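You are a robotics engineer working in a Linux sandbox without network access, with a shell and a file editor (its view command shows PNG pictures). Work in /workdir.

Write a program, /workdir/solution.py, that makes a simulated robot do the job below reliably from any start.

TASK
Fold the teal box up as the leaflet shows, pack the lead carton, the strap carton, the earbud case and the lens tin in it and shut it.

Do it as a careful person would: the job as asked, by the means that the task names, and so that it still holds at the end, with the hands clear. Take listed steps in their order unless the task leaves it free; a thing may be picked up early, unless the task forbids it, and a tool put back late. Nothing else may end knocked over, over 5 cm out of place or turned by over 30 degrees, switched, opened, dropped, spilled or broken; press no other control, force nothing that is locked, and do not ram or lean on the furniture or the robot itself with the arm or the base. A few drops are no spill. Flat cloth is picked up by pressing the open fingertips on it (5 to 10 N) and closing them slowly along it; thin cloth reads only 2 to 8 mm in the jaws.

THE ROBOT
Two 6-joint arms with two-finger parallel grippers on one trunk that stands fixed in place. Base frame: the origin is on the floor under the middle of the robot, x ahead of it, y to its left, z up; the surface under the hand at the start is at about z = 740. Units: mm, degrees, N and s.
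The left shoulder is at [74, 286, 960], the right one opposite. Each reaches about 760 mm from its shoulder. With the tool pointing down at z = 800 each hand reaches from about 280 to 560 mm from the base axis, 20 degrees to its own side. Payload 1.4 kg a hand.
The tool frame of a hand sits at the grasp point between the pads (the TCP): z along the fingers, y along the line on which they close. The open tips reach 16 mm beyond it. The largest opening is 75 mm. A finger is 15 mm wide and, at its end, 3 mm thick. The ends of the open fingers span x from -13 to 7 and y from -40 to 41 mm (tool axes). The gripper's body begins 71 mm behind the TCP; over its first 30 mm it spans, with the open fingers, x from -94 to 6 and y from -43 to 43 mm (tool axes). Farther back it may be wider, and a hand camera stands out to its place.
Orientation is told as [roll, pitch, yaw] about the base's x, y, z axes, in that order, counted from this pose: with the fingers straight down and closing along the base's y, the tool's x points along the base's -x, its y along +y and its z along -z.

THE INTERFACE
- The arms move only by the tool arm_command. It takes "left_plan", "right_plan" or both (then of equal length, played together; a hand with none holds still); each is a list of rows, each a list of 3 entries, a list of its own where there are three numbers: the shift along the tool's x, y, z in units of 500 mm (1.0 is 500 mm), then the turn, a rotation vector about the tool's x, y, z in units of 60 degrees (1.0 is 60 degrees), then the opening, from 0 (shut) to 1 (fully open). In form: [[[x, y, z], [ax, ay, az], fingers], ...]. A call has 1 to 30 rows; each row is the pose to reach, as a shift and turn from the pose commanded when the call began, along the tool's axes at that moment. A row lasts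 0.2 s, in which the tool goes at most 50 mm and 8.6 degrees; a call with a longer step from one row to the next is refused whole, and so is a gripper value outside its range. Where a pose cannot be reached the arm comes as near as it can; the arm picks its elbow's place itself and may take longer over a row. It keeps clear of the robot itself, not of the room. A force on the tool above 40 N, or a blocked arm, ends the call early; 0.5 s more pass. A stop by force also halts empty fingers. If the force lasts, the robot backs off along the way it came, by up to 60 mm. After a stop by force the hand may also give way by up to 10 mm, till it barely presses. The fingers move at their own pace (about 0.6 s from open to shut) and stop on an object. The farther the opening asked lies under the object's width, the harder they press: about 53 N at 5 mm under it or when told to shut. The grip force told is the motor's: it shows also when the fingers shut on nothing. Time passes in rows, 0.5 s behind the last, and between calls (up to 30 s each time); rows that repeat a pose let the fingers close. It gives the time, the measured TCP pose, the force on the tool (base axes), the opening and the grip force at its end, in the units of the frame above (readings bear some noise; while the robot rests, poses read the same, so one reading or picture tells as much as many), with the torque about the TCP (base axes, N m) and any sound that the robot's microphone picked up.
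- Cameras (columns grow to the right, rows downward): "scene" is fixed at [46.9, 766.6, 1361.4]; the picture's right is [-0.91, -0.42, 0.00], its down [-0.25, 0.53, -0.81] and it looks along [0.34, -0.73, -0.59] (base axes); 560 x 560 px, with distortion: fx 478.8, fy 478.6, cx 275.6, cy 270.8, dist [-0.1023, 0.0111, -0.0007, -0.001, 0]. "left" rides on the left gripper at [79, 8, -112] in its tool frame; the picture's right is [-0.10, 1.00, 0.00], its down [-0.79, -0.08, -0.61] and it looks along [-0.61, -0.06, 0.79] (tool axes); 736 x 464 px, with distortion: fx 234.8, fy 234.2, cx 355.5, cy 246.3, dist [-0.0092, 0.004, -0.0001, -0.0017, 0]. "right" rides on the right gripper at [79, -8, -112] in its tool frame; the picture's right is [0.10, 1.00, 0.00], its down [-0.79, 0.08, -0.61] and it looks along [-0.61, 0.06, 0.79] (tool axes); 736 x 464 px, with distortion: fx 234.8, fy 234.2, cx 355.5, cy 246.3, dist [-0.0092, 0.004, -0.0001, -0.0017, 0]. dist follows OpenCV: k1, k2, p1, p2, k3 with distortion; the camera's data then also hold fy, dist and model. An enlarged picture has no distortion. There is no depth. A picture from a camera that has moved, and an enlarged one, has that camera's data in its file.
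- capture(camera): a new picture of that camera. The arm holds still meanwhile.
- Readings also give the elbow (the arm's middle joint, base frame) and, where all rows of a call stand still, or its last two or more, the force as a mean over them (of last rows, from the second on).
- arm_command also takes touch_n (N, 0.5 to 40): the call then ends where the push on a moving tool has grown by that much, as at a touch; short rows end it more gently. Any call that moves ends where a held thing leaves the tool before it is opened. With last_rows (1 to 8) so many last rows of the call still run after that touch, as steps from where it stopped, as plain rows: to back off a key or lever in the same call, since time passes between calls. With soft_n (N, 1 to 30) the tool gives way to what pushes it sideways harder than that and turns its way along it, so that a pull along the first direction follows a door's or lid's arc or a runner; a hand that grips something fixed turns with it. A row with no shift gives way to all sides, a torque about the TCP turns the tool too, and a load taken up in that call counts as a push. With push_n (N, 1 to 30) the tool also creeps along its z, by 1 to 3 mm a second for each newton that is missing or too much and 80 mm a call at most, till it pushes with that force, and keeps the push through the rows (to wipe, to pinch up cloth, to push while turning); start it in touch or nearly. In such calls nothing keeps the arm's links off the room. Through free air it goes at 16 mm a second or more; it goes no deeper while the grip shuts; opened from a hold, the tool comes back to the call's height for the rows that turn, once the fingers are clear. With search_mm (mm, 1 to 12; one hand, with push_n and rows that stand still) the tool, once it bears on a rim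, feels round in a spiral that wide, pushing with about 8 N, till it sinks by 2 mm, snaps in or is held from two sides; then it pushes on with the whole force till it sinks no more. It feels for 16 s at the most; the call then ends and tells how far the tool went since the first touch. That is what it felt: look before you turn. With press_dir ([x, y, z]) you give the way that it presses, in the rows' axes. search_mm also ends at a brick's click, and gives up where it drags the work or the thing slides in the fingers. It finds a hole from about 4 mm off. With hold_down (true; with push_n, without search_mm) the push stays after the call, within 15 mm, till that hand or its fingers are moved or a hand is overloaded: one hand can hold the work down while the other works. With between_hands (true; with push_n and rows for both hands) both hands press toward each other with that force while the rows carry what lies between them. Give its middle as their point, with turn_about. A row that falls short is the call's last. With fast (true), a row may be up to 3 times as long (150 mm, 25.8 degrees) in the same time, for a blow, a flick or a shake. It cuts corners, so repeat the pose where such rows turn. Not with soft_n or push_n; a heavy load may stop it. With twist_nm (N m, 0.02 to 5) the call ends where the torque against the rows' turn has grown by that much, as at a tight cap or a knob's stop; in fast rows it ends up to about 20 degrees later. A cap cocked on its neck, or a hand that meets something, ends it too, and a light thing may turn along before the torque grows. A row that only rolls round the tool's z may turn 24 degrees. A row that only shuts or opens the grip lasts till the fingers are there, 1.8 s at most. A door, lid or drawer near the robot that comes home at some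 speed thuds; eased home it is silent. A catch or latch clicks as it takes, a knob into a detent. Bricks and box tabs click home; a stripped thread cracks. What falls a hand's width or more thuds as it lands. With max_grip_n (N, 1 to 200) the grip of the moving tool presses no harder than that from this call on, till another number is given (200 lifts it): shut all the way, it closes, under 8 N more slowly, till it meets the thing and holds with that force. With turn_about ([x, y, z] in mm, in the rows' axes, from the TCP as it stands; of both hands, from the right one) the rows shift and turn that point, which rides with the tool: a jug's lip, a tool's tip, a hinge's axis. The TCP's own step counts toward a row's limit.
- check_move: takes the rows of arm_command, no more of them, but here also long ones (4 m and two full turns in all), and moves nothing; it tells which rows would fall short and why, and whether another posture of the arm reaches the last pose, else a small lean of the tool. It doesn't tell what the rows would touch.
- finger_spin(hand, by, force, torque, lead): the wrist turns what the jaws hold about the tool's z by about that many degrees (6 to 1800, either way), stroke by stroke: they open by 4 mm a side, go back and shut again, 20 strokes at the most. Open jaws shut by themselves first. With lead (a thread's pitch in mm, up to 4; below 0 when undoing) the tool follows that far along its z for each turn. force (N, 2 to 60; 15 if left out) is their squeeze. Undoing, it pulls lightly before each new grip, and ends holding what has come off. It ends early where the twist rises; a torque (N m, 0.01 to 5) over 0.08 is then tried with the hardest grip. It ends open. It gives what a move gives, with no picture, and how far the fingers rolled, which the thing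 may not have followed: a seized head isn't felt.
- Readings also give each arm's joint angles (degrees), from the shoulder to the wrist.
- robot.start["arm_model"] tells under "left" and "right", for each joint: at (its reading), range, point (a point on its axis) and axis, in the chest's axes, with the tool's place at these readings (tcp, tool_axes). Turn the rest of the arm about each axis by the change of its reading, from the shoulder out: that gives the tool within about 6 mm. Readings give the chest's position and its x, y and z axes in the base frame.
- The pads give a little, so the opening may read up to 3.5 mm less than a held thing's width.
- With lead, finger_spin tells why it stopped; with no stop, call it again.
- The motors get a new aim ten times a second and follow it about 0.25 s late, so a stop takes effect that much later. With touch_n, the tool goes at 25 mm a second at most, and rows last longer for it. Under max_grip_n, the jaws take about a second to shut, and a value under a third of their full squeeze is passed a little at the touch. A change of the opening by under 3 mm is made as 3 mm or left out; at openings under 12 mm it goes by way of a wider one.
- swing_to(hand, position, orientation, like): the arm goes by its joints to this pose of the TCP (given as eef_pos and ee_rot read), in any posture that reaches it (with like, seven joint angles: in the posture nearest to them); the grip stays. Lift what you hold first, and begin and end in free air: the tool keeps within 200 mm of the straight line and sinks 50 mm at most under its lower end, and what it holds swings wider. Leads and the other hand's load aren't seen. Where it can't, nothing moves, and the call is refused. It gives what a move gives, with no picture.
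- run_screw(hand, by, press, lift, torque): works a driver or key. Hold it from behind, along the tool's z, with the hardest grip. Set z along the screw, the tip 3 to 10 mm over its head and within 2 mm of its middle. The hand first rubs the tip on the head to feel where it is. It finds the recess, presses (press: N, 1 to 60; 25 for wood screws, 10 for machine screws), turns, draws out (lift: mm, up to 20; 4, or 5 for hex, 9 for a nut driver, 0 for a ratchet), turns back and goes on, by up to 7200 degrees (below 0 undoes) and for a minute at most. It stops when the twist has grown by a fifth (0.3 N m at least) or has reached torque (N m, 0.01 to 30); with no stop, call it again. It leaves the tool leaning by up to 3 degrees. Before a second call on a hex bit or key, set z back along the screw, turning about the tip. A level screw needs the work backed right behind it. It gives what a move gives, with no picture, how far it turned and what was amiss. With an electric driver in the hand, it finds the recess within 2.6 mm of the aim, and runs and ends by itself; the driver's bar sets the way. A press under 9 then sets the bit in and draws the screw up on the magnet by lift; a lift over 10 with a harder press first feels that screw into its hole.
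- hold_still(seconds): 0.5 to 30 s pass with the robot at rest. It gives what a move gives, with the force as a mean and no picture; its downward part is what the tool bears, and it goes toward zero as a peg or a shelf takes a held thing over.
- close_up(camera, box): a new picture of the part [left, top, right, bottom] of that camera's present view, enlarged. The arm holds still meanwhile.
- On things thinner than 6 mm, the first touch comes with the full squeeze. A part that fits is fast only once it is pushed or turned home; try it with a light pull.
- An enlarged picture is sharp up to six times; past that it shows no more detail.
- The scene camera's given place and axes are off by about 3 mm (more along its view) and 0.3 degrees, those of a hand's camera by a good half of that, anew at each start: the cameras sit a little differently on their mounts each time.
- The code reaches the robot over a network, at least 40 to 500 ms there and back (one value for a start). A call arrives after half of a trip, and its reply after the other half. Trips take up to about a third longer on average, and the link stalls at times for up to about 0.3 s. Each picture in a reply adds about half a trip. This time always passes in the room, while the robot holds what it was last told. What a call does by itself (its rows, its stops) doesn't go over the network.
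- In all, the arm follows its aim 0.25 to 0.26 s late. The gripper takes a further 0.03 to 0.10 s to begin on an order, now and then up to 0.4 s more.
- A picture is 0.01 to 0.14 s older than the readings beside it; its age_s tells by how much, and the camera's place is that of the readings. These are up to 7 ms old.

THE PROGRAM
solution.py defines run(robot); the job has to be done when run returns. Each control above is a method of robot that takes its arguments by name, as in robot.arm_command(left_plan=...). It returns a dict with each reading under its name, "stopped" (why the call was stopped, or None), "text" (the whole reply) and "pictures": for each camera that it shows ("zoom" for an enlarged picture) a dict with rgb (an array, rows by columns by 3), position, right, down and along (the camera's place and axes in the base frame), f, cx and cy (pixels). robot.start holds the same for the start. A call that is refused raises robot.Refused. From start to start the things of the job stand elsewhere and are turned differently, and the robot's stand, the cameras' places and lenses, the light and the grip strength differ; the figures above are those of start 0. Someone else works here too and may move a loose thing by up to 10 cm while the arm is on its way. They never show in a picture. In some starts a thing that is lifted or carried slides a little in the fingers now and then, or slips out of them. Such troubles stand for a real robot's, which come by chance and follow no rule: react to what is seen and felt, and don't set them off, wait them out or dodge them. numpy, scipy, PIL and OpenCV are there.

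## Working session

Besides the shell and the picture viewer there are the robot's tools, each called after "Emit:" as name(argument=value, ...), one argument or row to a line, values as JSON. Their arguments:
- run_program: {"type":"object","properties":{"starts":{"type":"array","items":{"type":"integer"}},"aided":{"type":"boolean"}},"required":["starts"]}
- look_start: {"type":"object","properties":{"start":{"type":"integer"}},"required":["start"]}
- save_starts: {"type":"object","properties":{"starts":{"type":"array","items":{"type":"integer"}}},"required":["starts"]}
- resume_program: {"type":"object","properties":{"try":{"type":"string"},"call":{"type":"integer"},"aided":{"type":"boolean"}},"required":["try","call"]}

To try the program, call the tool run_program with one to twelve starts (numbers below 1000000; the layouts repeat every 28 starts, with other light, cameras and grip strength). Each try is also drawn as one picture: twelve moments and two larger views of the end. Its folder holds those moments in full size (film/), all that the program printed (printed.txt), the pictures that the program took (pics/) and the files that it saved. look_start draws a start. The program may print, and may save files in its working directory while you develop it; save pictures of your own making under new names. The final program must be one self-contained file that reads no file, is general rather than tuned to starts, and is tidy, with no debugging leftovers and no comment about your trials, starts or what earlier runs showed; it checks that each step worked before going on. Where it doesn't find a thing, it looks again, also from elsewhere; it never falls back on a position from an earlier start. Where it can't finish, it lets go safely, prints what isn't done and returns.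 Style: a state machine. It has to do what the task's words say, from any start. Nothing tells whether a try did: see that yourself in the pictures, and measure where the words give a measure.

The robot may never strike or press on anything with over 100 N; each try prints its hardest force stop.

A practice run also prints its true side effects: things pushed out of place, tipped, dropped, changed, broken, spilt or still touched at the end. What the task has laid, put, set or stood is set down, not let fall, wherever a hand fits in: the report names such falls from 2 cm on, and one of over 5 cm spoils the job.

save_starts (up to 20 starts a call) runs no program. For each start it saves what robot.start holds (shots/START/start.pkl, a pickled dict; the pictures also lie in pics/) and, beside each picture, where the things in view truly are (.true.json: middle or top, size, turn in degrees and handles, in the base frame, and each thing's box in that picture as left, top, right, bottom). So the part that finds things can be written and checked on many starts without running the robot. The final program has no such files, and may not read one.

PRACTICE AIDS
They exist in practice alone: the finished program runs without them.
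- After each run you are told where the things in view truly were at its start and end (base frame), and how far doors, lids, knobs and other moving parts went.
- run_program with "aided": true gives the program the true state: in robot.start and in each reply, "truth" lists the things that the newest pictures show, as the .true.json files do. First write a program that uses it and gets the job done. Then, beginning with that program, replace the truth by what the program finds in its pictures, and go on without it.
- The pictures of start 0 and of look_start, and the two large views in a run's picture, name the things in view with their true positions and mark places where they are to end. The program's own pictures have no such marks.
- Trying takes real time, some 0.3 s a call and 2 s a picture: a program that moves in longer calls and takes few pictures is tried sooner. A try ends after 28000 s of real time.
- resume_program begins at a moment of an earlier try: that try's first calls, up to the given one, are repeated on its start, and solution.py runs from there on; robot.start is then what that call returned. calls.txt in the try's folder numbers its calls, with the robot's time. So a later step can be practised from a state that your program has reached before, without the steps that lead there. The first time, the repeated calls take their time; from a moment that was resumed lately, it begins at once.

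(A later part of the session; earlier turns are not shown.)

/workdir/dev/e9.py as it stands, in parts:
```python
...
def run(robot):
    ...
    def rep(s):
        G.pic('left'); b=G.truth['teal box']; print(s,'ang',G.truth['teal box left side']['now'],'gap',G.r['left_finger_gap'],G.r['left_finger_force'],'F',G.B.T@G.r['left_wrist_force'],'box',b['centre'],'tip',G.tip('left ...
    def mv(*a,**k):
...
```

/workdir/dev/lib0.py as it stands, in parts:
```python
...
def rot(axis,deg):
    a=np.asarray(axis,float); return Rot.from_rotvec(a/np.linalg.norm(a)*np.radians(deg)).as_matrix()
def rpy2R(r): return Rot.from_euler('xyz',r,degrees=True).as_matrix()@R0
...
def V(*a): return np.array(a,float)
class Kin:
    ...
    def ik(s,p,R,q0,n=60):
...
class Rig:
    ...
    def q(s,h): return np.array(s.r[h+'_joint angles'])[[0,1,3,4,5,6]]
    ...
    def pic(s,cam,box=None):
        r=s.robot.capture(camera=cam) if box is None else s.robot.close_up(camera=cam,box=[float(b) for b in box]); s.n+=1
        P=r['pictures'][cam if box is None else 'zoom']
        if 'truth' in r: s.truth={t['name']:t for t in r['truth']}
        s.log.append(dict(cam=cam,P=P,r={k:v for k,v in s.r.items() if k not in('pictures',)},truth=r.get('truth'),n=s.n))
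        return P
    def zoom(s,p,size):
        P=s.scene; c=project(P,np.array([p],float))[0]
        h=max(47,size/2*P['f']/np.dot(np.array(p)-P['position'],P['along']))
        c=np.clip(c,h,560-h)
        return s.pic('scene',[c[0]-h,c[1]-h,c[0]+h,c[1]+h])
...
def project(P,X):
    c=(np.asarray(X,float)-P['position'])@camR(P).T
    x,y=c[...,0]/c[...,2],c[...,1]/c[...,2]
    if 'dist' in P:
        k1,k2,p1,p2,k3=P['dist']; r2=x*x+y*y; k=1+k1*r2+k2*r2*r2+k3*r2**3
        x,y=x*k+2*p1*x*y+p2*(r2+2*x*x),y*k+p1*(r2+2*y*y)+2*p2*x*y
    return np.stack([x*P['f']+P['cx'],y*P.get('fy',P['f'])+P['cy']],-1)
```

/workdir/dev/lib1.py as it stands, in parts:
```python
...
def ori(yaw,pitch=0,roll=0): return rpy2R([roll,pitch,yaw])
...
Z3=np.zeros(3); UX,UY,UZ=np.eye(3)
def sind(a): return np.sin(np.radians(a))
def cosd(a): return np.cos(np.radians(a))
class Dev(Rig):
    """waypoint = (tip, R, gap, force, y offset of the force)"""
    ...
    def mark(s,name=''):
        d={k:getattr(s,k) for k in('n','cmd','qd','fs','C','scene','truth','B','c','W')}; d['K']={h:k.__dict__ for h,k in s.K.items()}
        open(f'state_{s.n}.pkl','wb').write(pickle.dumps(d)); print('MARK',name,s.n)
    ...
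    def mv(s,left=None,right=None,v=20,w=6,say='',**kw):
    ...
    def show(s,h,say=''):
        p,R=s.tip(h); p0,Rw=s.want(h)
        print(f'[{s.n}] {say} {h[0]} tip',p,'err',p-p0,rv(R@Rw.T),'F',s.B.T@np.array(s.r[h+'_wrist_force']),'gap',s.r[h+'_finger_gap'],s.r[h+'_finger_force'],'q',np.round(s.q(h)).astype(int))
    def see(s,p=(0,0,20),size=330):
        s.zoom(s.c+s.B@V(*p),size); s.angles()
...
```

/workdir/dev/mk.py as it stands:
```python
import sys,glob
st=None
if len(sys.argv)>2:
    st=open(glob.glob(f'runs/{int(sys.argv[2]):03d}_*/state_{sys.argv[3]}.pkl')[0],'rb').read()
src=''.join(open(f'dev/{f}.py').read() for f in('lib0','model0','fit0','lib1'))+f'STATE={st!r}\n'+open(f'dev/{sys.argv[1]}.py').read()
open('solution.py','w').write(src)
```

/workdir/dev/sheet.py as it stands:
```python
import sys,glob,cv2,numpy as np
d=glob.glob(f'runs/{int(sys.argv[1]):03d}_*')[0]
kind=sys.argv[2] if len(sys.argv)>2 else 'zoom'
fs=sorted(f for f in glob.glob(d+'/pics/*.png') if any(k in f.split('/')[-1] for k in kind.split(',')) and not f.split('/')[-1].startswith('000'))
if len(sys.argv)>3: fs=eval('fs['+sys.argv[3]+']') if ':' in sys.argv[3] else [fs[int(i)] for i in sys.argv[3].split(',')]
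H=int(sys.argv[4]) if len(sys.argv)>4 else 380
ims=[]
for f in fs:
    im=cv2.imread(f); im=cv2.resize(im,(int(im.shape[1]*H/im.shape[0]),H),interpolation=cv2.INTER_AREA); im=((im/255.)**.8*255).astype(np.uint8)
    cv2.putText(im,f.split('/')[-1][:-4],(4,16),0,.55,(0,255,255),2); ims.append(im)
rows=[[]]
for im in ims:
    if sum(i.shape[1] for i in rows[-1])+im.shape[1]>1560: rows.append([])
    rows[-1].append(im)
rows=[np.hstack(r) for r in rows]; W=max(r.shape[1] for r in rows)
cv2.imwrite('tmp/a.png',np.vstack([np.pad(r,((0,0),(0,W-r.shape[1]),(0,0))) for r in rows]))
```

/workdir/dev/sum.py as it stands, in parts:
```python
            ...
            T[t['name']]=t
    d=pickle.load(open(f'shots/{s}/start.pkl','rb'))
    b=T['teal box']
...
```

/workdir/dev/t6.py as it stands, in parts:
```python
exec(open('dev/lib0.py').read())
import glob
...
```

Emit:
resume_program(
  try="008_start9",
  call=5,
  aided=true,
)

```text
start 9: the program ran to its end; ended at 54 s after 26 calls; force stops 0; side effects: order box is still touched; order box left side is still touched; picture: runs/021_start9/film.png
truly, at the start (base frame, mm): teal box middle [458.0, 20.0, 742.0], turned 14.0 degrees; lead carton middle [567.0, -281.0, 750.0], turned 11.0 degrees; teal box inside top [458.0, 22.0, 743.0], turned 14.0 degrees; strap carton middle [431.0, -235.0, 748.0], turned -114.0 degrees; earbud case middle [673.0, -199.0, 750.0], turned 43.0 degrees; lens tin middle [368.0, -323.0, 749.0], turned -74.0 degrees; teal box left back ear middle [314.0, 90.0, 742.0], turned to -0.0 degrees (shut 90.0, open 0.0); teal box left side middle [339.0, -10.0, 742.0], turned to -0.0 degrees (shut 90.0, open 0.0); teal box left lid wing middle [300.0, 191.0, 741.0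], turned to 0.0 degrees (shut 90.0, open 0.0); teal box left front ear middle [364.0, -109.0, 742.0], turned to -0.0 degrees (shut 90.0, open 0.0); teal box back wall middle [433.0, 120.0, 742.0], turned to -0.1 degrees (shut 90.0, open 0.0); teal box lid middle [410.0, 215.0, 741.0], turned to 0.1 degrees (shut 90.0, open 0.0); teal box inner wall middle [497.0, -138.0, 742.0], turned to 0.0 degrees (shut 90.0, open 0.0); teal box wall top middle [490.0, -109.0, 742.0], turned to -0.0 degrees (shut 90.0, open 0.0); teal box front wall middle [483.0, -80.0, 742.0], turned to 0.0 degrees (shut 90.0, open 0.0); teal box lid flap middle [387.0, 306.0, 741.0], turned to -0.0 degrees (shut 90.0, open 0.0)
truly, at the end (base frame, mm): teal box middle [457.0, 19.0, 741.0], turned 13.0 degrees; lead carton middle [567.0, -281.0, 750.0], turned 11.0 degrees; teal box inside top [456.0, 21.0, 743.0], turned 13.0 degrees; strap carton middle [431.0, -235.0, 748.0], turned -114.0 degrees; earbud case middle [673.0, -199.0, 750.0], turned 43.0 degrees; lens tin middle [368.0, -323.0, 749.0], turned -74.0 degrees; teal box left back ear middle [317.0, 91.0, 755.0], turned to 0.1 degrees (shut 90.0, open 0.0); teal box front wall middle [481.0, -81.0, 742.0], turned to 0.1 degrees (shut 90.0, open 0.0); teal box left side middle [340.0, -8.0, 755.0], turned to 29.5 degrees (shut 90.0, open 0.0); teal box wall top middle [488.0, -110.0, 742.0], turned to 0.0 degrees (shut 90.0, open 0.0); teal box left front ear middle [364.0, -108.0, 755.0], turned to 0.2 degrees (shut 90.0, open 0.0); teal box inner wall middle [495.0, -139.0, 742.0], turned to 0.0 degrees (shut 90.0, open 0.0); teal box back wall middle [433.0, 120.0, 742.0], turned to 0.0 degrees (shut 90.0, open 0.0); teal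 box left lid wing middle [300.0, 192.0, 742.0], turned to 0.1 degrees (shut 90.0, open 0.0); teal box right front ear middle [600.0, -52.0, 742.0], turned to 0.1 degrees (shut 90.0, open 0.0); teal box right side middle [577.0, 48.0, 742.0], turned to 0.0 degrees (shut 90.0, open 0.0)
truly, parts that move: teal box left back ear turns from 90 (shut) to 0 (open) degrees: -0 at the start, -0 to 0.1 on the way, 0.1 at the end; teal box left side turns from 90 (shut) to 0 (open) degrees: -0 at the start, -0 to 29.5 on the way, 29.5 at the end; teal box left lid wing turns from 90 (shut) to 0 (open) degrees: 0 at the start, 0 to 0.1 on the way, 0.1 at the end; teal box left front ear turns from 90 (shut) to 0 (open) degrees: -0 at the start, -0 to 0.2 on the way, 0.2 at the end; teal box back wall turns from 90 (shut) to 0 (open) degrees: -0.1 at the start, -0.1 to 0.1 on the way, 0 at the end; teal box lid turns from 90 (shut) to 0 (open) degrees: 0.1 at the start, -0.1 to 0.1 on the way, -0 at the end; teal box inner wall turns from 90 (shut) to 0 (open) degrees: 0 at the start, 0 to 0 on the way, 0 at the end; teal box wall top turns from 90 (shut) to 0 (open) degrees: -0 at the start, -0 to -0 on the way, 0 at the end
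8.0 1.2 q [ 52  55  76  50  93 -24]
[9]  l tip [-120.3    3.4    0. ] err [-6.3  3.4 -0.9] [1.2 1.  0.1] F [-2.5 -0.1 24.3] gap 60.8 8.3 q [ 52  55  76  50  93 -24]
[10]  l tip [-119.7    3.9    7.7] err [-6.4  3.9 -2.1] [ 1.2  1.3 -0.4] F [-3.   2.6 22.7] gap 58.5 11.8 q [ 46  62  61  65  80 -30]
   ANG {'left side': 18} [455.0, 19.0, 741.0] 14.0 0
MARK  11
   ANG {'left side': 18} [455.0, 19.0, 741.0] 14.0 0
[14]  l tip [-118.    -0.2   32.2] err [-4.  -0.2 -0.5] [-0.1  1.  -0.2] F [ 1.8 -4.6  0. ] gap 75.0 0.0 q [ 50  53  72  56  90 -26]
   ANG {'left side': 5} [456.0, 20.0, 741.0] 14.0 0
[16]  l tip [-148.3   50.5   46.3] err [-1.4  0.5 -2.1] [-0.3 -0.1  0.2] F [ 1.2 -3.9 -1.5] gap 38.9 0.0 q [ 63  34 106  34 115 -14]
[16]  r tip [ -43.3 -111.    56.4] err [-3.3 -1.  -3.6] [-0.4  0.7 -0.7] F [-3.7 -0.6  0.8] gap 75.0 0.0 q [ 22  36  97  35  63 -64]
   cal right 253 0.33 [ 1.6  2.2 -2.8] [-0.8  2.6 -1.6]
[18]  l tip [-143.2   53.8   16.3] err [-1.3  3.8 -4.2] [ 0.9  0.  -0.5] F [-0.3 -0.3  2.1] gap 38.9 0.1 q [ 62  39 108  29 115 -16]
[18]  r tip [-42.7 -54.6  11.6] err [-2.7  0.4 -3.4] [-0.3  0.7  0.1] F [-1.5 -0.6  0.7] gap 75.0 0.0 q [ 29  43  97  24  64 -56]
   cal left 161 0.15 [ 2.6 -0.1  4.5] [ 0.9 -0.4 -0.1]
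[20]  l tip [-140.6   54.2    3.5] err [-2.7  4.2 -5.9] [ 0.8  0.4 -0.1] F [-1.  -1.3  2.2] gap 38.9 0.0 q [ 60  40 109  26 115 -17]
[20]  r tip [-49.2 -61.2  -5. ] err [-9.2 -6.2 -7.7] [-1.4  2.9 -2.1] F [ 3.8 -1.4 29.3] gap 74.8 0.0 q [ 29  45  98  23  66 -54]
   ANG {'left side': 5} [456.0, 20.0, 741.0] 14.0 0
MARK  21
[22]  l tip [-131.9   55.1    3.7] err [-2.   5.1 -5.8] [ 1.   0.5 -0.3] F [-5.   4.7  0.5] gap 39.5 2.1 q [ 59  40 108  25 114 -19]
   ANG {'left side': 5} [456.0, 20.0, 741.0] 14.0 0
[24]  l tip [-130.1   56.2    7.4] err [-6.4  6.1 -9. ] [ 1.1  1.9 -0.3] F [-4.9 -0.8 -5.5] gap 39.5 2.4 q [ 58  40 108  27 113 -20]
   ANG {'left side': 5} [456.0, 20.0, 741.0] 14.0 0
[26]  l tip [-126.1   56.7   19.1] err [-4.4  6.7 -5.1] [ 1.3  1.3 -0.2] F [-5.2  0.6 -3.8] gap 39.5 1.6 q [ 58  38 107  29 114 -20]
   ANG {'left side': 15} [456.0, 20.0, 741.0] 14.0 0
[28]  l tip [-124.1   56.8   24. ] err [-5.8  6.8 -7.5] [ 1.7  1.4 -0.1] F [-5.   0.8 -4.7] gap 39.5 2.6 q [ 58  38 106  30 114 -20]
   ANG {'left side': 21} [456.0, 20.0, 741.0] 14.0 0
[30]  l tip [-120.3   57.4   31.5] err [-6.6  7.4 -6.5] [ 1.8  1.5 -0.1] F [-4.9  0.3 -4. ] gap 39.5 2.7 q [ 57  37 106  32 114 -21]
   ANG {'left side': 30} [457.0, 19.0, 741.0] 13.0 0
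MARK  31
```

```bash
cd /workdir && tail -2 runs/021*/calls.txt && cat > dev/e11.py <<'E'
def run(robot):
    G=Dev(robot); G.quiet=True
    R=rot([0,1,0],-25)@ori(-90,0)
    def low(u,z,Q=R,F=Z3):
        y=Q[:,1]*np.sign(Q[0,1]); return (V(u,50,z)+y*20,Q,40,F,-y*20)
    def arc(a,F=3): return low(-96.6-40*cosd(a)-2*sind(a),40*sind(a)-2*cosd(a)+1.3,rot([0,1,0],np.clip((a-50)*.4,0,25))@R,F=V(sind(a),0,cosd(a))*F)
    def rep(s):
        G.pic('left'); print(s,'ang',G.truth['teal box left side']['now'],G.r['left_finger_force'],'F',G.B.T@G.r['left_wrist_force'],'box',G.truth['teal box']['centre'],end=' | ')
    cur=35
    for top in(45,70,95,110,125,140):
        G.mv(left=[arc(a) for a in range(cur,top+1,5)],v=6); rep(top)
        cur=max(15,top-55)
        G.mv(left=[arc(a,0) for a in range(top,cur-1,-5)],v=6); rep('back'); print()
    G.mark()
    robot.hold_still(seconds=30); G.n+=1; rep('30s')
    robot.hold_still(seconds=30); G.n+=1; rep('60s')
    G.see()
E
python3 dev/mk.py e11 21 31
```

```text
30 54.1 s arm_command
31 54.1 s capture
```

Emit:
resume_program(
  try="021_start9",
  call=31,
  aided=true,
)

```text
start 9: the program ran to its end; ended at 127 s after 29 calls; force stops 0; side effects: order box is still touched; order box left side is still touched; picture: runs/022_start9/film.png
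truly, at the start (base frame, mm): teal box middle [458.0, 20.0, 742.0], turned 14.0 degrees; lead carton middle [567.0, -281.0, 750.0], turned 11.0 degrees; teal box inside top [458.0, 22.0, 743.0], turned 14.0 degrees; strap carton middle [431.0, -235.0, 748.0], turned -114.0 degrees; earbud case middle [673.0, -199.0, 750.0], turned 43.0 degrees; lens tin middle [368.0, -323.0, 749.0], turned -74.0 degrees; teal box left back ear middle [314.0, 90.0, 742.0], turned to -0.0 degrees (shut 90.0, open 0.0); teal box left side middle [339.0, -10.0, 742.0], turned to -0.0 degrees (shut 90.0, open 0.0); teal box left lid wing middle [300.0, 191.0, 741.0], turned to 0.0 degrees (shut 90.0, open 0.0); teal box left front ear middle [364.0, -109.0, 742.0], turned to -0.0 degrees (shut 90.0, open 0.0); teal box back wall middle [433.0, 120.0, 742.0], turned to -0.1 degrees (shut 90.0, open 0.0); teal box lid middle [410.0, 215.0, 741.0], turned to 0.1 degrees (shut 90.0, open 0.0); teal box inner wall middle [497.0, -138.0, 742.0], turned to 0.0 degrees (shut 90.0, open 0.0); teal box wall top middle [490.0, -109.0, 742.0], turned to -0.0 degrees (shut 90.0, open 0.0); teal box front wall middle [483.0, -80.0, 742.0], turned to 0.0 degrees (shut 90.0, open 0.0); teal box lid flap middle [387.0, 306.0, 741.0], turned to -0.0 degrees (shut 90.0, open 0.0)
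truly, at the end (base frame, mm): teal box middle [459.0, 19.0, 741.0], turned 12.0 degrees; lead carton middle [567.0, -281.0, 750.0], turned 11.0 degrees; teal box inside top [459.0, 20.0, 743.0], turned 12.0 degrees; strap carton middle [431.0, -235.0, 748.0], turned -114.0 degrees; earbud case middle [673.0, -199.0, 750.0], turned 43.0 degrees; lens tin middle [368.0, -323.0, 749.0], turned -74.0 degrees; teal box left back ear middle [321.0, 93.0, 756.0], turned to 0.1 degrees (shut 90.0, open 0.0); teal box front wall middle [481.0, -82.0, 742.0], turned to 0.1 degrees (shut 90.0, open 0.0); teal box left side middle [343.0, -7.0, 756.0], turned to 33.3 degrees (shut 90.0, open 0.0); teal box wall top middle [487.0, -111.0, 742.0], turned to -0.0 degrees (shut 90.0, open 0.0); teal box left front ear middle [365.0, -107.0, 756.0], turned to 0.1 degrees (shut 90.0, open 0.0); teal box inner wall middle [494.0, -140.0, 742.0], turned to -0.0 degrees (shut 90.0, open 0.0); teal box back wall middle [437.0, 119.0, 742.0], turned to 0.0 degrees (shut 90.0, open 0.0); teal box left lid wing middle [306.0, 194.0, 742.0], turned to 0.1 degrees (shut 90.0, open 0.0); teal box right front ear middle [601.0, -55.0, 742.0], turned to 0.1 degrees (shut 90.0, open 0.0); teal box right side middle [579.0, 45.0, 742.0], turned to -0.0 degrees (shut 90.0, open 0.0)
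truly, parts that move: teal box left back ear turns from 90 (shut) to 0 (open) degrees: -0 at the start, -0 to 0.1 on the way, 0.1 at the end; teal box left side turns from 90 (shut) to 0 (open) degrees: -0 at the start, -0 to 33.3 on the way, 33.3 at the end; teal box left lid wing turns from 90 (shut) to 0 (open) degrees: 0 at the start, 0 to 0.1 on the way, 0.1 at the end; teal box left front ear turns from 90 (shut) to 0 (open) degrees: -0 at the start, -0 to 0.2 on the way, 0.1 at the end; teal box back wall turns from 90 (shut) to 0 (open) degrees: -0.1 at the start, -0.1 to 0.1 on the way, 0 at the end; teal box lid turns from 90 (shut) to 0 (open) degrees: 0.1 at the start, -0.1 to 0.1 on the way, -0 at the end; teal box inner wall turns from 90 (shut) to 0 (open) degrees: 0 at the start, 0 to 0 on the way, -0 at the end; teal box wall top turns from 90 (shut) to 0 (open) degrees: -0 at the start, -0 to -0 on the way, -0 at the end
 the arm would meet the other arm; short by 17.0 mm and 3.0 degrees)'] None
back ang 29.9 2.8 F [-5.9 -1.1 -1.9] box [457.0, 19.0, 741.0] | 
   ! ['left hand out of reach, approached as far as the arm can: row 1 (row 1: the arm would meet the other arm; short by 12.0 mm and 2.0 degrees)'] None
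70 ang 29.9 2.4 F [-5.1  0.5 -2.6] box [457.0, 19.0, 741.0] |    ! ['left hand out of reach, approached as far as the arm can: row 1 (row 1: the arm would meet the other arm; short by 10.0 mm and 2.0 degrees)'] None
back ang 30.0 2.5 F [-5.3  0.1 -3.3] box [457.0, 19.0, 741.0] | 
   ! ['left hand out of reach, approached as far as the arm can: row 1 (row 1: the arm would meet the other arm; short by 11.0 mm and 2.0 degrees)'] None
95 ang 30.1 2.6 F [-5.   0.6 -2.4] box [457.0, 19.0, 741.0] |    ! ['left hand out of reach, approached as far as the arm can: row 1 (row 1: the arm would meet the other arm; short by 7.0 mm and 3.0 degrees)'] None
back ang 30.1 2.2 F [-5.  -0.2 -0.6] box [457.0, 19.0, 741.0] | 
   ! ['left hand out of reach, approached as far as the arm can: row 1 (row 1: the arm would meet the other arm; short by 16.0 mm and 3.0 degrees)'] None
110 ang 30.2 2.6 F [-5.  0. -3.] box [457.0, 19.0, 741.0] |    ! ['left hand out of reach, approached as far as the arm can: row 1 (row 1: the arm would meet the other arm; short by 8.0 mm and 4.0 degrees)'] None
back ang 30.3 2.6 F [-3.8  0.6 -1.6] box [457.0, 19.0, 741.0] | 
   ! ['left hand out of reach, approached as far as the arm can: row 1 (row 1: the arm would meet the other arm; short by 18.0 mm and 2.0 degrees)'] None
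125 ang 30.3 2.1 F [-4.9  0.4 -2.8] box [457.0, 19.0, 741.0] |    ! ['left hand out of reach, approached as far as the arm can: row 1 (row 1: the arm would meet the other arm; short by 8.0 mm and 4.0 degrees)'] None
back ang 30.4 2.1 F [-5.4 -0.  -2.6] box [457.0, 19.0, 741.0] | 
   ! ['left hand out of reach, approached as far as the arm can: row 1 (row 1: the arm would meet the other arm; short by 13.0 mm and 2.0 degrees)'] None
140 ang 30.5 2.5 F [-5.9 -0.8 -1.7] box [457.0, 19.0, 741.0] |    ! ['left hand out of reach, approached as far as the arm can: row 1 (row 1: the arm would meet the other arm; short by 8.0 mm and 3.0 degrees)'] None
back ang 30.5 2.5 F [-5.6  1.  -2.3] box [457.0, 19.0, 741.0] | 
MARK  55
30s ang 32.1 2.5 F [-5.6  1.  -2.3] box [458.0, 19.0, 741.0] | 60s ang 33.3 2.5 F [-5.6  1.  -2.3] box [459.0, 19.0, 741.0] |    ANG {'left side': 33} [459.0, 19.0, 741.0] 12.0 0
```

```bash
cd /workdir && ls runs/022*/film | tail -3; python3 - <<'E'
import cv2,glob,numpy as np
fs=sorted(glob.glob('runs/022*/film/*'))
a=cv2.imread(fs[-1]); b=cv2.imread(sorted(glob.glob('runs/022*/pics/*zoom.png'))[-1]);c=cv2.imread(sorted(glob.glob('runs/022*/pics/*left.png'))[-1])
ims=[cv2.resize(i,(int(i.shape[1]*440/i.shape[0]),440)) for i in (a,b,c)]
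cv2.imwrite('tmp/a.png',((np.hstack(ims)/255.)**.75*255).astype(np.uint8))
E
```

```text
09_96s.png
10_127s.png
11_127s.png
```

View /workdir/tmp/a.png

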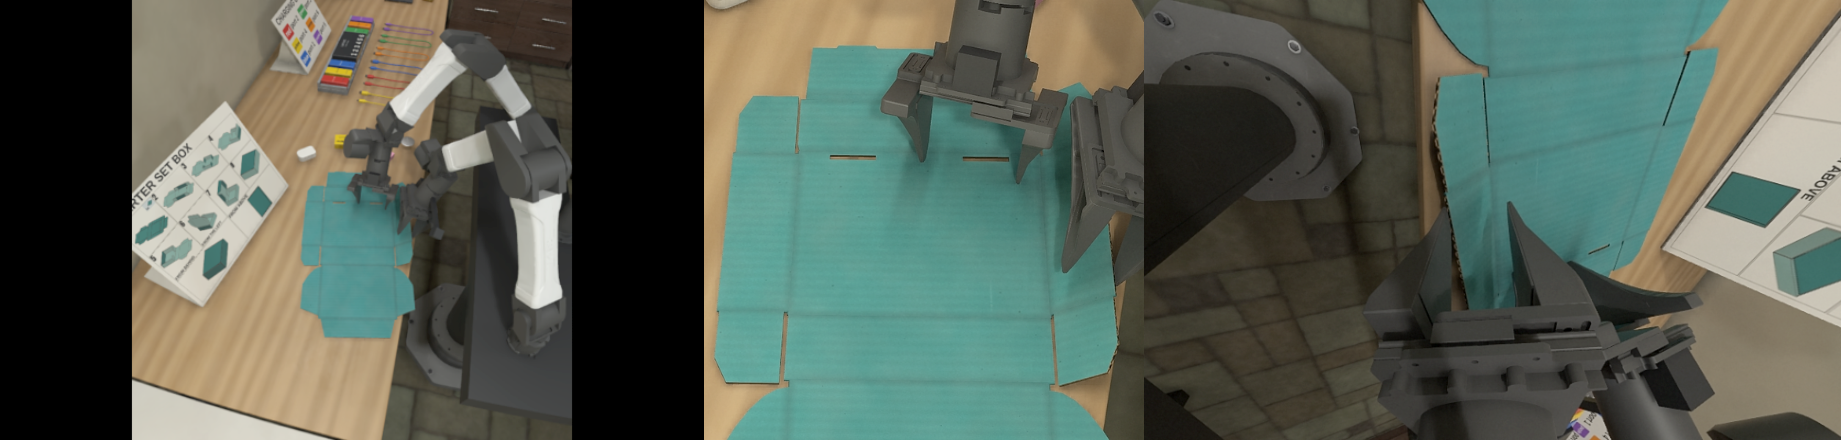

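```bash
cd /workdir && cat > dev/e10.py <<'E'
def run(robot):
    G=Dev(robot); G.quiet=True
    R=ori(-90,0)
    A=V(-86,0,2.7)
    def pose(a,g,dz,gap,F=0,side=0):
        Q=rot([0,1,0],a)@R; y=Q[:,1]*np.sign(Q[0,1])
        return (A-y*g/2+V(0,0,dz),Q,gap,V(0,0,-F),y*g/2*side)
    def rep(s):
        G.pic('left'); print(s,'ang',G.truth['teal box left side']['now'],'box',G.truth['teal box']['centre'],end=' '); G.show('left')
    for a in(18,24,30,24,16,8,0,0):
        G.mv(left=[pose(a,G.r['left_finger_gap'],0,0,22,1)],w=3); rep(a)
        if a==30: G.mark()
    G.mark()
E
python3 dev/mk.py e10 21 11
```

```text
(no output)
```

Emit:
resume_program(
  try="021_start9",
  call=11,
  aided=true,
)

```text
start 9: the program ran to its end; ended at 29 s after 16 calls; force stops 0; side effects: order box is still touched; picture: runs/023_start9/film.png
truly, at the start (base frame, mm): teal box middle [458.0, 20.0, 742.0], turned 14.0 degrees; lead carton middle [567.0, -281.0, 750.0], turned 11.0 degrees; teal box inside top [458.0, 22.0, 743.0], turned 14.0 degrees; strap carton middle [431.0, -235.0, 748.0], turned -114.0 degrees; earbud case middle [673.0, -199.0, 750.0], turned 43.0 degrees; lens tin middle [368.0, -323.0, 749.0], turned -74.0 degrees; teal box left back ear middle [314.0, 90.0, 742.0], turned to -0.0 degrees (shut 90.0, open 0.0); teal box left side middle [339.0, -10.0, 742.0], turned to -0.0 degrees (shut 90.0, open 0.0); teal box left lid wing middle [300.0, 191.0, 741.0], turned to 0.0 degrees (shut 90.0, open 0.0); teal box left front ear middle [364.0, -109.0, 742.0], turned to -0.0 degrees (shut 90.0, open 0.0); teal box back wall middle [433.0, 120.0, 742.0], turned to -0.1 degrees (shut 90.0, open 0.0); teal box lid middle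 [410.0, 215.0, 741.0], turned to 0.1 degrees (shut 90.0, open 0.0); teal box inner wall middle [497.0, -138.0, 742.0], turned to 0.0 degrees (shut 90.0, open 0.0); teal box wall top middle [490.0, -109.0, 742.0], turned to -0.0 degrees (shut 90.0, open 0.0); teal box front wall middle [483.0, -80.0, 742.0], turned to 0.0 degrees (shut 90.0, open 0.0); teal box lid flap middle [387.0, 306.0, 741.0], turned to -0.0 degrees (shut 90.0, open 0.0)
truly, at the end (base frame, mm): teal box middle [459.0, 16.0, 741.0], turned 15.0 degrees; lead carton middle [567.0, -281.0, 750.0], turned 11.0 degrees; teal box inside top [459.0, 18.0, 743.0], turned 15.0 degrees; strap carton middle [431.0, -235.0, 748.0], turned -114.0 degrees; earbud case middle [673.0, -199.0, 750.0], turned 43.0 degrees; lens tin middle [368.0, -323.0, 749.0], turned -74.0 degrees; teal box left side middle [340.0, -15.0, 747.0], turned to 11.2 degrees (shut 90.0, open 0.0); teal box left back ear middle [314.0, 84.0, 747.0], turned to 0.1 degrees (shut 90.0, open 0.0); teal box left front ear middle [367.0, -114.0, 747.0], turned to 0.1 degrees (shut 90.0, open 0.0); teal box back wall middle [433.0, 116.0, 742.0], turned to 0.2 degrees (shut 90.0, open 0.0); teal box front wall middle [485.0, -84.0, 742.0], turned to 0.3 degrees (shut 90.0, open 0.0); teal box wall top middle [493.0, -113.0, 742.0], turned to -0.0 degrees (shut 90.0, open 0.0); teal box inner wall middle [500.0, -141.0, 742.0], turned to -0.0 degrees (shut 90.0, open 0.0); teal box left lid wing middle [298.0, 185.0, 742.0], turned to 0.1 degrees (shut 90.0, open 0.0); teal box right side middle [578.0, 47.0, 742.0], turned to 0.1 degrees (shut 90.0, open 0.0); teal box lid middle [408.0, 211.0, 742.0], turned to -0.2 degrees (shut 90.0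, open 0.0)
truly, parts that move: teal box left back ear turns from 90 (shut) to 0 (open) degrees: -0 at the start, -0 to 0.1 on the way, 0.1 at the end; teal box left side turns from 90 (shut) to 0 (open) degrees: -0 at the start, -0 to 30.5 on the way, 11.2 at the end; teal box left lid wing turns from 90 (shut) to 0 (open) degrees: 0 at the start, 0 to 0.1 on the way, 0.1 at the end; teal box left front ear turns from 90 (shut) to 0 (open) degrees: -0 at the start, -0 to 0.2 on the way, 0.1 at the end; teal box back wall turns from 90 (shut) to 0 (open) degrees: -0.1 at the start, -0.1 to 0.2 on the way, 0.2 at the end; teal box lid turns from 90 (shut) to 0 (open) degrees: 0.1 at the start, -0.2 to 0.1 on the way, -0.2 at the end; teal box inner wall turns from 90 (shut) to 0 (open) degrees: 0 at the start, 0 to 0 on the way, -0 at the end; teal box wall top turns from 90 (shut) to 0 (open) degrees: -0 at the start, -0 to -0 on the way, -0 at the end
18 ang 23.6 box [455.0, 19.0, 741.0] [13]  l tip [-118.3    3.7    9.8] err [-4.5  3.7 -1.9] [ 1.   0.3 -0.5] F [-3.2  2.4 22.2] gap 58.0 9.6 q [ 45  66  54  71  76 -33]
24 ang 30.5 box [455.0, 19.0, 741.0] [15]  l tip [-116.6    3.9   12.7] err [-4.1  3.9 -1.8] [ 1.3  0.3 -0.9] F [-3.1  2.4 23.3] gap 57.7 6.8 q [ 43  73  42  81  72 -36]
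   IK bad left 50 [ 41.  86.  16.  88.  67. -39.]
30 ang 11.2 box [460.0, 17.0, 741.0] [17]  l tip [-98.1  -2.    2.4] err [-9.1 29.7 -2.8] [ 5.9  3.2 -0.7] F [-1.2  5.7 22.4] gap 11.2 0.0 q [ 40  85  21  91  68 -40]
MARK  17
24 ang 11.2 box [459.0, 16.0, 741.0] [19]  l tip [-91.3  -2.6   0.6] err [-0.2 -2.6 -4.4] [-1.3  1.1  0.8] F [ 2.5 -3.4 18.7] gap 0.0 15.0 q [ 40  81  28  86  70 -38]
16 ang 11.2 box [459.0, 16.0, 741.0] [21]  l tip [-91.5  -2.7   0.9] err [-5.5 -2.7 -1.8] [-0.9  1.2  0.6] F [ 1.6 -2.2 20. ] gap 0.0 14.0 q [ 42  70  47  72  76 -34]
8 ang 11.2 box [459.0, 16.0, 741.0] [23]  l tip [-91.8  -2.9   1.1] err [-5.8 -2.9 -1.6] [-0.9  1.2  0.6] F [ 1.6 -2.8 19.9] gap 0.0 14.9 q [ 45  63  59  62  83 -31]
0 ang 11.2 box [459.0, 16.0, 741.0] [25]  l tip [-92.8  -3.3   1.5] err [-6.8 -3.3 -1.2] [-1.1  1.6  0.6] F [ 1.1 -3.6 21. ] gap 0.0 14.6 q [ 47  58  69  54  89 -28]
0 ang 11.2 box [459.0, 16.0, 741.0] [27]  l tip [-92.5  -3.2   1.5] err [-6.5 -3.2 -1.2] [-1.   1.1  0.6] F [ 0.7 -2.9 18.9] gap 0.0 15.3 q [ 48  58  69  53  90 -28]
MARK  27
```

```bash
cd /workdir && cat dev/rect.py | head -30; python3 - <<'E'
import json,glob
for s in range(28):
    t=json.load(open(glob.glob(f'shots/{s}/pics/*scene.true.json')[0]))
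    t=t if isinstance(t,list) else t.get('things',t)
    d={x['name']:x for x in t}
    b=d['teal box']
    print(s,b['centre'][:2],b['yaw'],[ (n[:4],[int(v) for v in d[n]['centre'][:2]]) for n in d if not n.startswith('teal') and 'centre' in d[n]])
E
```

```text
import sys; sys.path.insert(0,'dev')
from lib0 import *
L=pickle.load(open('runs/004_start2/log.pkl','rb'))
c=V(443,135,743); B=rot([0,0,1],21)
S=3
u=np.arange(-170,170,1/S); v=np.arange(-210,350,1/S)
U,W=np.meshgrid(u,v,indexing='ij')
X=c+U[...,None]*B[:,0]+W[...,None]*B[:,1]
out=np.zeros(U.shape+(3,),np.uint8); best=np.full(U.shape,1e9)
for l in L[:8]:
    P=l['P']; px=project(P,X).astype(np.float32)
    im=cv2.remap(P['rgb'],px[...,0],px[...,1],cv2.INTER_CUBIC)
    d=np.abs(px-280).max(-1); m=d<best; out[m]=im[m]; best[m]=d[m]
cv2.imwrite('tmp/blank.png',out[...,::-1])
ims=[l['P']['rgb'][...,::-1] for l in L[8:20:2]]
cv2.imwrite('tmp/a.png',np.vstack([np.hstack(ims[:3]),np.hstack(ims[3:])]))
0 [411.0, 96.0] 8.0 [('lead', [417, -174]), ('stra', [302, -185]), ('earb', [382, -249]), ('lens', [555, -209])]
1 [479.0, 168.0] 34.0 [('lead', [446, -254]), ('stra', [332, -99]), ('earb', [475, -332]), ('lens', [476, -134]), ('yell', [387, -485])]
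2 [443.0, 135.0] 21.0 [('lead', [640, -77]), ('stra', [488, -340]), ('earb', [401, -159]), ('lens', [538, -107]), ('yell', [437, -485]), ('smal', [557, -461])]
3 [432.0, 239.0] 16.0 [('lead', [380, -137]), ('stra', [336, -39]), ('earb', [280, 82]), ('lens', [660, -38])]
4 [455.0, 130.0] 7.0 [('lead', [529, -162]), ('stra', [489, -53]), ('earb', [391, -218]), ('lens', [615, -84])]
5 [412.0, 183.0] -2.0 [('lead', [335, -237]), ('stra', [438, -128]), ('earb', [516, -91]), ('lens', [583, -99]), ('yell', [387, -385])]
6 [526.0, 80.0] 18.0 [('lead', [549, -358]), ('stra', [432, -143]), ('earb', [495, -219]), ('lens', [621, -219])]
7 [505.0, 202.0] -168.0 [('lead', [400, -324]), ('stra', [344, -96]), ('earb', [523, -173]), ('lens', [412, -215]), ('yell', [387, -485]), ('larg', [508, -509]), ('smal', [507, -571]), ('smal', [507, -461])]
8 [489.0, 246.0] 3.0 [('lead', [560, -9]), ('stra', [444, -24]), ('earb', [376, -189]), ('lens', [471, -222])]
9 [458.0, 20.0] 14.0 [('lead', [567, -281]), ('stra', [431, -235]), ('earb', [673, -199]), ('lens', [368, -323])]
10 [523.0, 106.0] 16.0 [('lead', [466, -158]), ('stra', [382, -235]), ('earb', [596, -134]), ('lens', [556, -216]), ('yell', [437, -435])]
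11 [506.0, 214.0] -18.0 [('lead', [659, -133]), ('stra', [431, -84]), ('earb', [538, -169]), ('lens', [537, -90]), ('yell', [437, -435]), ('larg', [558, -459]), ('smal', [557, -411]), ('smal', [557, -521])]
12 [436.0, 150.0] -14.0 [('lead', [489, -225]), ('stra', [325, -96]), ('earb', [497, -125]), ('lens', [342, -189])]
13 [408.0, 222.0] -2.0 [('lead', [307, 8]), ('stra', [447, -49]), ('earb', [327, -90]), ('lens', [569, -43]), ('yell', [387, -385])]
14 [552.0, 134.0] 28.0 [('lead', [452, -122]), ('stra', [648, -208]), ('earb', [765, -116]), ('lens', [535, -136])]
15 [503.0, 228.0] -13.0 [('lead', [417, -166]), ('stra', [390, -9]), ('earb', [631, -14]), ('lens', [504, -85]), ('yell', [437, -335]), ('smal', [557, -421]), ('larg', [558, -359]), ('smal', [557, -311])]
16 [389.0, 210.0] 11.0 [('lead', [424, -203]), ('stra', [587, 56]), ('earb', [383, -83]), ('lens', [317, -201])]
17 [465.0, 149.0] 31.0 [('lead', [382, -224]), ('stra', [477, -112]), ('earb', [574, -110]), ('lens', [650, -168])]
18 [454.0, 106.0] 170.0 [('lead', [364, -331]), ('stra', [256, -303]), ('earb', [546, -336]), ('lens', [556, -248]), ('yell', [337, -485]), ('smal', [457, -461])]
19 [423.0, 229.0] 1.0 [('lead', [386, -80]), ('stra', [631, -160]), ('earb', [598, -39]), ('lens', [547, -162]), ('yell', [437, -385])]
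20 [411.0, 226.0] 19.0 [('lead', [393, -41]), ('stra', [267, -40]), ('earb', [511, -18]), ('lens', [330, -183]), ('yell', [337, -385])]
21 [425.0, 74.0] -12.0 [('lead', [290, -280]), ('stra', [261, -156]), ('earb', [482, -197]), ('lens', [395, -191]), ('smal', [457, -461]), ('yell', [337, -485]), ('larg', [458, -509])]
22 [392.0, 174.0] -23.0 [('lead', [337, -11]), ('stra', [495, -51]), ('earb', [593, -161]), ('lens', [449, -156]), ('yell', [387, -385]), ('smal', [507, -361])]
23 [429.0, 115.0] 12.0 [('lead', [562, -315]), ('stra', [545, -232]), ('earb', [680, -118]), ('lens', [376, -247]), ('yell', [437, -535]), ('larg', [558, -559])]
24 [366.0, 320.0] 29.0 [('lead', [277, 42]), ('stra', [373, 11]), ('earb', [499, 28]), ('lens', [347, -156]), ('yell', [337, -335]), ('larg', [458, -359]), ('smal', [457, -421]), ('smal', [457, -311])]
25 [491.0, 51.0] 2.0 [('lead', [540, -238]), ('stra', [730, -163]), ('earb', [435, -252]), ('lens', [680, -246])]
26 [451.0, 101.0] 1.0 [('lead', [348, -240]), ('stra', [307, -84]), ('earb', [502, -375]), ('lens', [497, -198]), ('yell', [337, -535]), ('smal', [457, -511])]
27 [482.0, 164.0] 12.0 [('lead', [419, -257]), ('stra', [392, -153]), ('earb', [418, -351]), ('lens', [536, -148]), ('yell', [387, -485]), ('smal', [507, -461])]
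```

```bash
cd /workdir && cat > dev/top.py <<'E'
exec(open('dev/lib0.py').read())
import sys
ims=[]
for s in range(int(sys.argv[1]),int(sys.argv[2])):
    S=pickle.load(open(f'shots/{s}/start.pkl','rb')); P=S['pictures']['scene']
    xs=np.arange(900,100,-3.2); ys=np.arange(720,-480,-3.2)
    X=np.stack(list(np.meshgrid(xs,ys,indexing='ij'))+[np.full((len(xs),len(ys)),740.)],-1)
    px=project(P,X).astype(np.float32); im=cv2.remap(P['rgb'],px[...,0],px[...,1],cv2.INTER_LINEAR)[...,::-1].copy()
    im=((im/255.)**.7*255).astype(np.uint8)
    for x in range(200,900,100): cv2.line(im,(0,int((900-x)/3.2)),(8,int((900-x)/3.2)),(0,255,255),1)
    for x in(300,): cv2.line(im,(0,int((900-x)/3.2)),(400,int((900-x)/3.2)),(0,0,255),1)
    cv2.line(im,(int(720/3.2),0),(int(720/3.2),300),(0,0,255),1)
    cv2.putText(im,str(s),(12,18),0,.6,(0,255,255),2); ims.append(im)
while len(ims)%5: ims.append(ims[0]*0)
cv2.imwrite('tmp/a.png',np.vstack([np.hstack(ims[i:i+5]) for i in range(0,len(ims),5)]))
E
python3 dev/top.py 0 28
```

```text
(no output)
```

View /workdir/tmp/a.png

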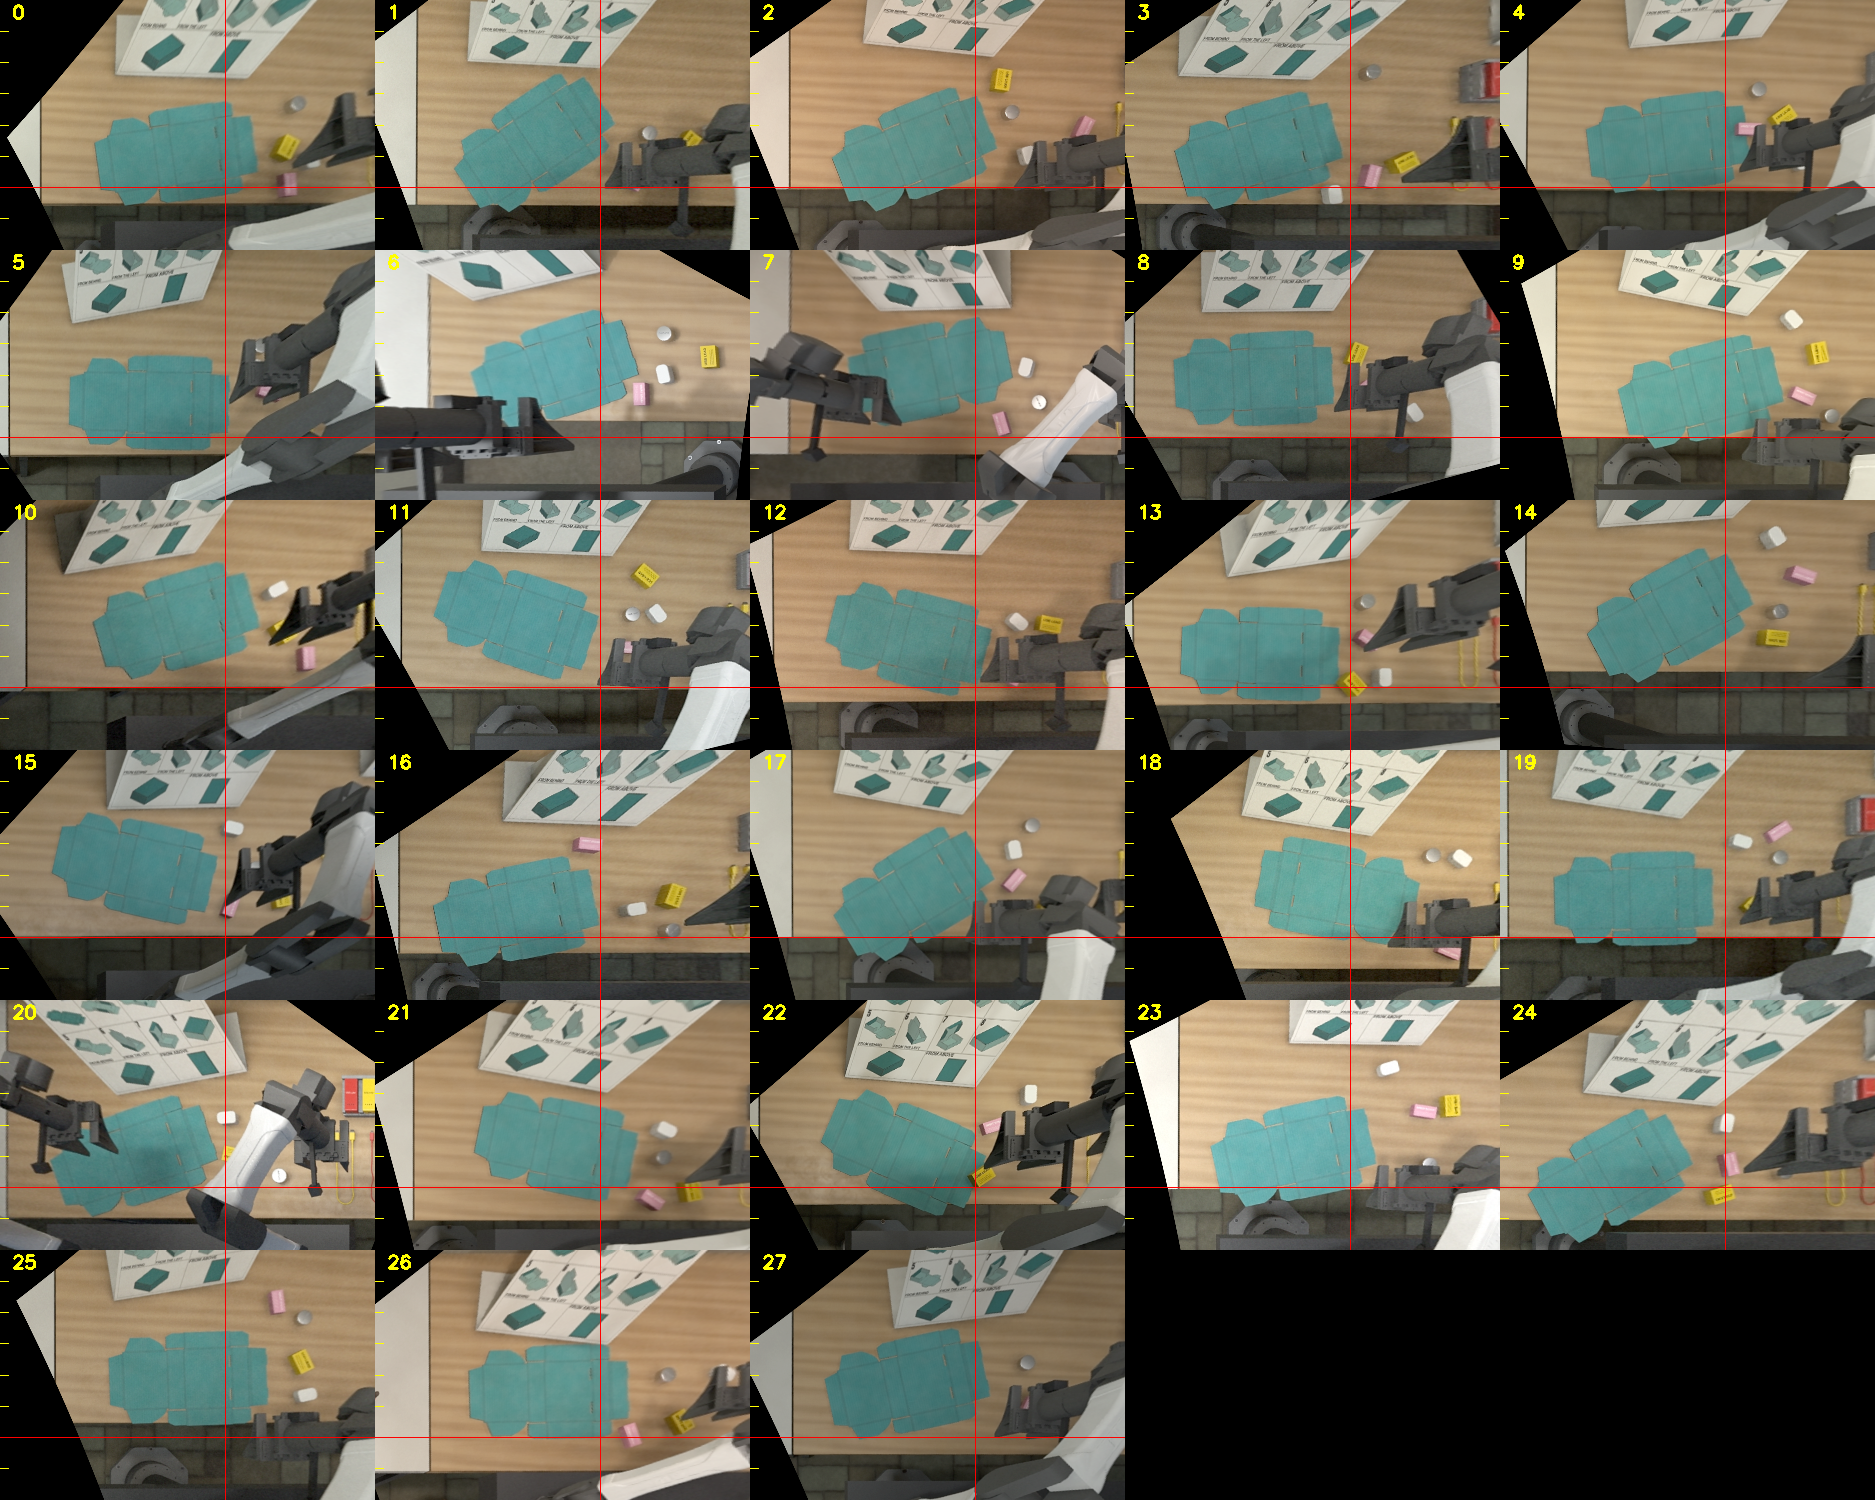

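```bash
cd /workdir && cat > dev/t7.py <<'E'
exec(open('dev/lib0.py').read())
def ori(yaw,pitch=0,roll=0): return rpy2R([roll,pitch,yaw])
S=pickle.load(open('shots/9/start.pkl','rb'))
K=Kin(S['arm_model']['left']); print(K.rng.tolist())
def reach(p,R):
    q0=V(np.degrees(np.arctan2(300-p[1],p[0]-60)),40,95,30,90,0)
    best=None
    for j6 in(0,80,-80):
        q0[5]=j6; q,e=K.ik(p-16*R[:,2],R,q0,40)
        if e<.5: return q
    return None
for yaw,pitch in((-90,0),(-90,-20),(90,0),(90,-20),(0,0),(0,-20),(0,-35)):
    print('yaw',yaw,'pitch',pitch,end=': ')
    for y in(-100,0,100,200,300,400):
        xs=[x for x in range(240,760,10) if (q:=reach(V(x,y,742),ori(yaw,pitch))) is not None and q[3]<80 and q[2]>25]
        print(y,(xs[0],xs[-1]) if xs else None,end=' ')
    print()
for yaw in(-90,90):
  for a in(20,30,40):
    print('near roll',yaw,a,end=': ')
    for y in(-100,0,100,200,300,400):
        xs=[x for x in range(200,600,10) if (q:=reach(V(x,y,755),rot([0,1,0],a)@ori(yaw,0))) is not None and q[3]<84 and q[2]>25]
        print(y,(xs[0],xs[-1]) if xs else None,end=' ')
    print()
E
time python3 dev/t7.py
```

```text
[[-148.0, 173.0], [-88.0, 118.0], [2.0, 175.0], [-88.0, 88.0], [2.0, 178.0], [-118.0, 118.0]]
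yaw -90 pitch 0: -100 (240, 350) 0 (240, 460) 100 (240, 530) 200 (240, 570) 300 (240, 590) 400 (240, 580) 
yaw -90 pitch -20: -100 (240, 450) 0 (240, 520) 100 (240, 570) 200 (240, 590) 300 (240, 590) 400 (310, 570) 
yaw 90 pitch 0: -100 None 0 None 100 (360, 560) 200 (240, 580) 300 (240, 590) 400 (240, 570) 
yaw 90 pitch -20: -100 None 0 None 100 (500, 520) 200 (310, 570) 300 (240, 590) 400 (240, 590) 
yaw 0 pitch 0: -100 (240, 360) 0 (240, 450) 100 (240, 500) 200 (240, 530) 300 (240, 540) 400 (240, 530) 
yaw 0 pitch -20: -100 (240, 450) 0 (240, 540) 100 (240, 590) 200 (240, 620) 300 (240, 630) 400 (240, 620) 
yaw 0 pitch -35: -100 (240, 520) 0 (240, 610) 100 (240, 660) 200 (240, 690) 300 (280, 700) 400 (240, 690) 
near roll -90 20: -100 (200, 260) 0 (200, 360) 100 (200, 430) 200 (200, 460) 300 (200, 480) 400 (200, 480) 
near roll -90 30: -100 (200, 210) 0 (200, 310) 100 (200, 370) 200 (200, 400) 300 (200, 420) 400 (200, 420) 
near roll -90 40: -100 None 0 (200, 250) 100 (200, 310) 200 (200, 340) 300 (200, 350) 400 (200, 350) 
near roll 90 20: -100 None 0 None 100 (280, 460) 200 (200, 480) 300 (200, 480) 400 (200, 460) 
near roll 90 30: -100 None 0 None 100 (230, 400) 200 (200, 420) 300 (200, 420) 400 (200, 400) 
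near roll 90 40: -100 None 0 None 100 (200, 340) 200 (200, 350) 300 (200, 350) 400 (200, 340) 
real	1m25.139s
user	1m23.705s
sys	0m0.188s
```

```bash
cd /workdir && ls runs/003*/pics runs/004*/pics | head -60; ls tmp pics | head -30
```

```text
runs/003_start2/pics:
000_left.json
000_left.png
000_right.json
000_right.png
000_scene.json
000_scene.png
001_zoom.json
001_zoom.png
002_zoom.json
002_zoom.png
003_zoom.json
003_zoom.png
004_zoom.json
004_zoom.png
005_zoom.json
005_zoom.png
006_zoom.json
006_zoom.png
007_zoom.json
007_zoom.png

runs/004_start2/pics:
000_left.json
000_left.png
000_right.json
000_right.png
000_scene.json
000_scene.png
002_zoom.json
002_zoom.png
003_zoom.json
003_zoom.png
004_zoom.json
004_zoom.png
005_zoom.json
005_zoom.png
006_zoom.json
006_zoom.png
007_zoom.json
007_zoom.png
008_zoom.json
008_zoom.png
009_zoom.json
009_zoom.png
012_zoom.json
012_zoom.png
013_left.json
013_left.png
015_zoom.json
015_zoom.png
016_left.json
016_left.png
019_zoom.json
019_zoom.png
020_left.json
020_left.png
022_zoom.json
022_zoom.png
023_left.json
pics:

tmp:
a.png
blank.png
sc0.png
sc12.png
sc24.png
```

```bash
cd /workdir && python3 dev/sheet.py 3 zoom 0:4 390
```

```text
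(no output)
```

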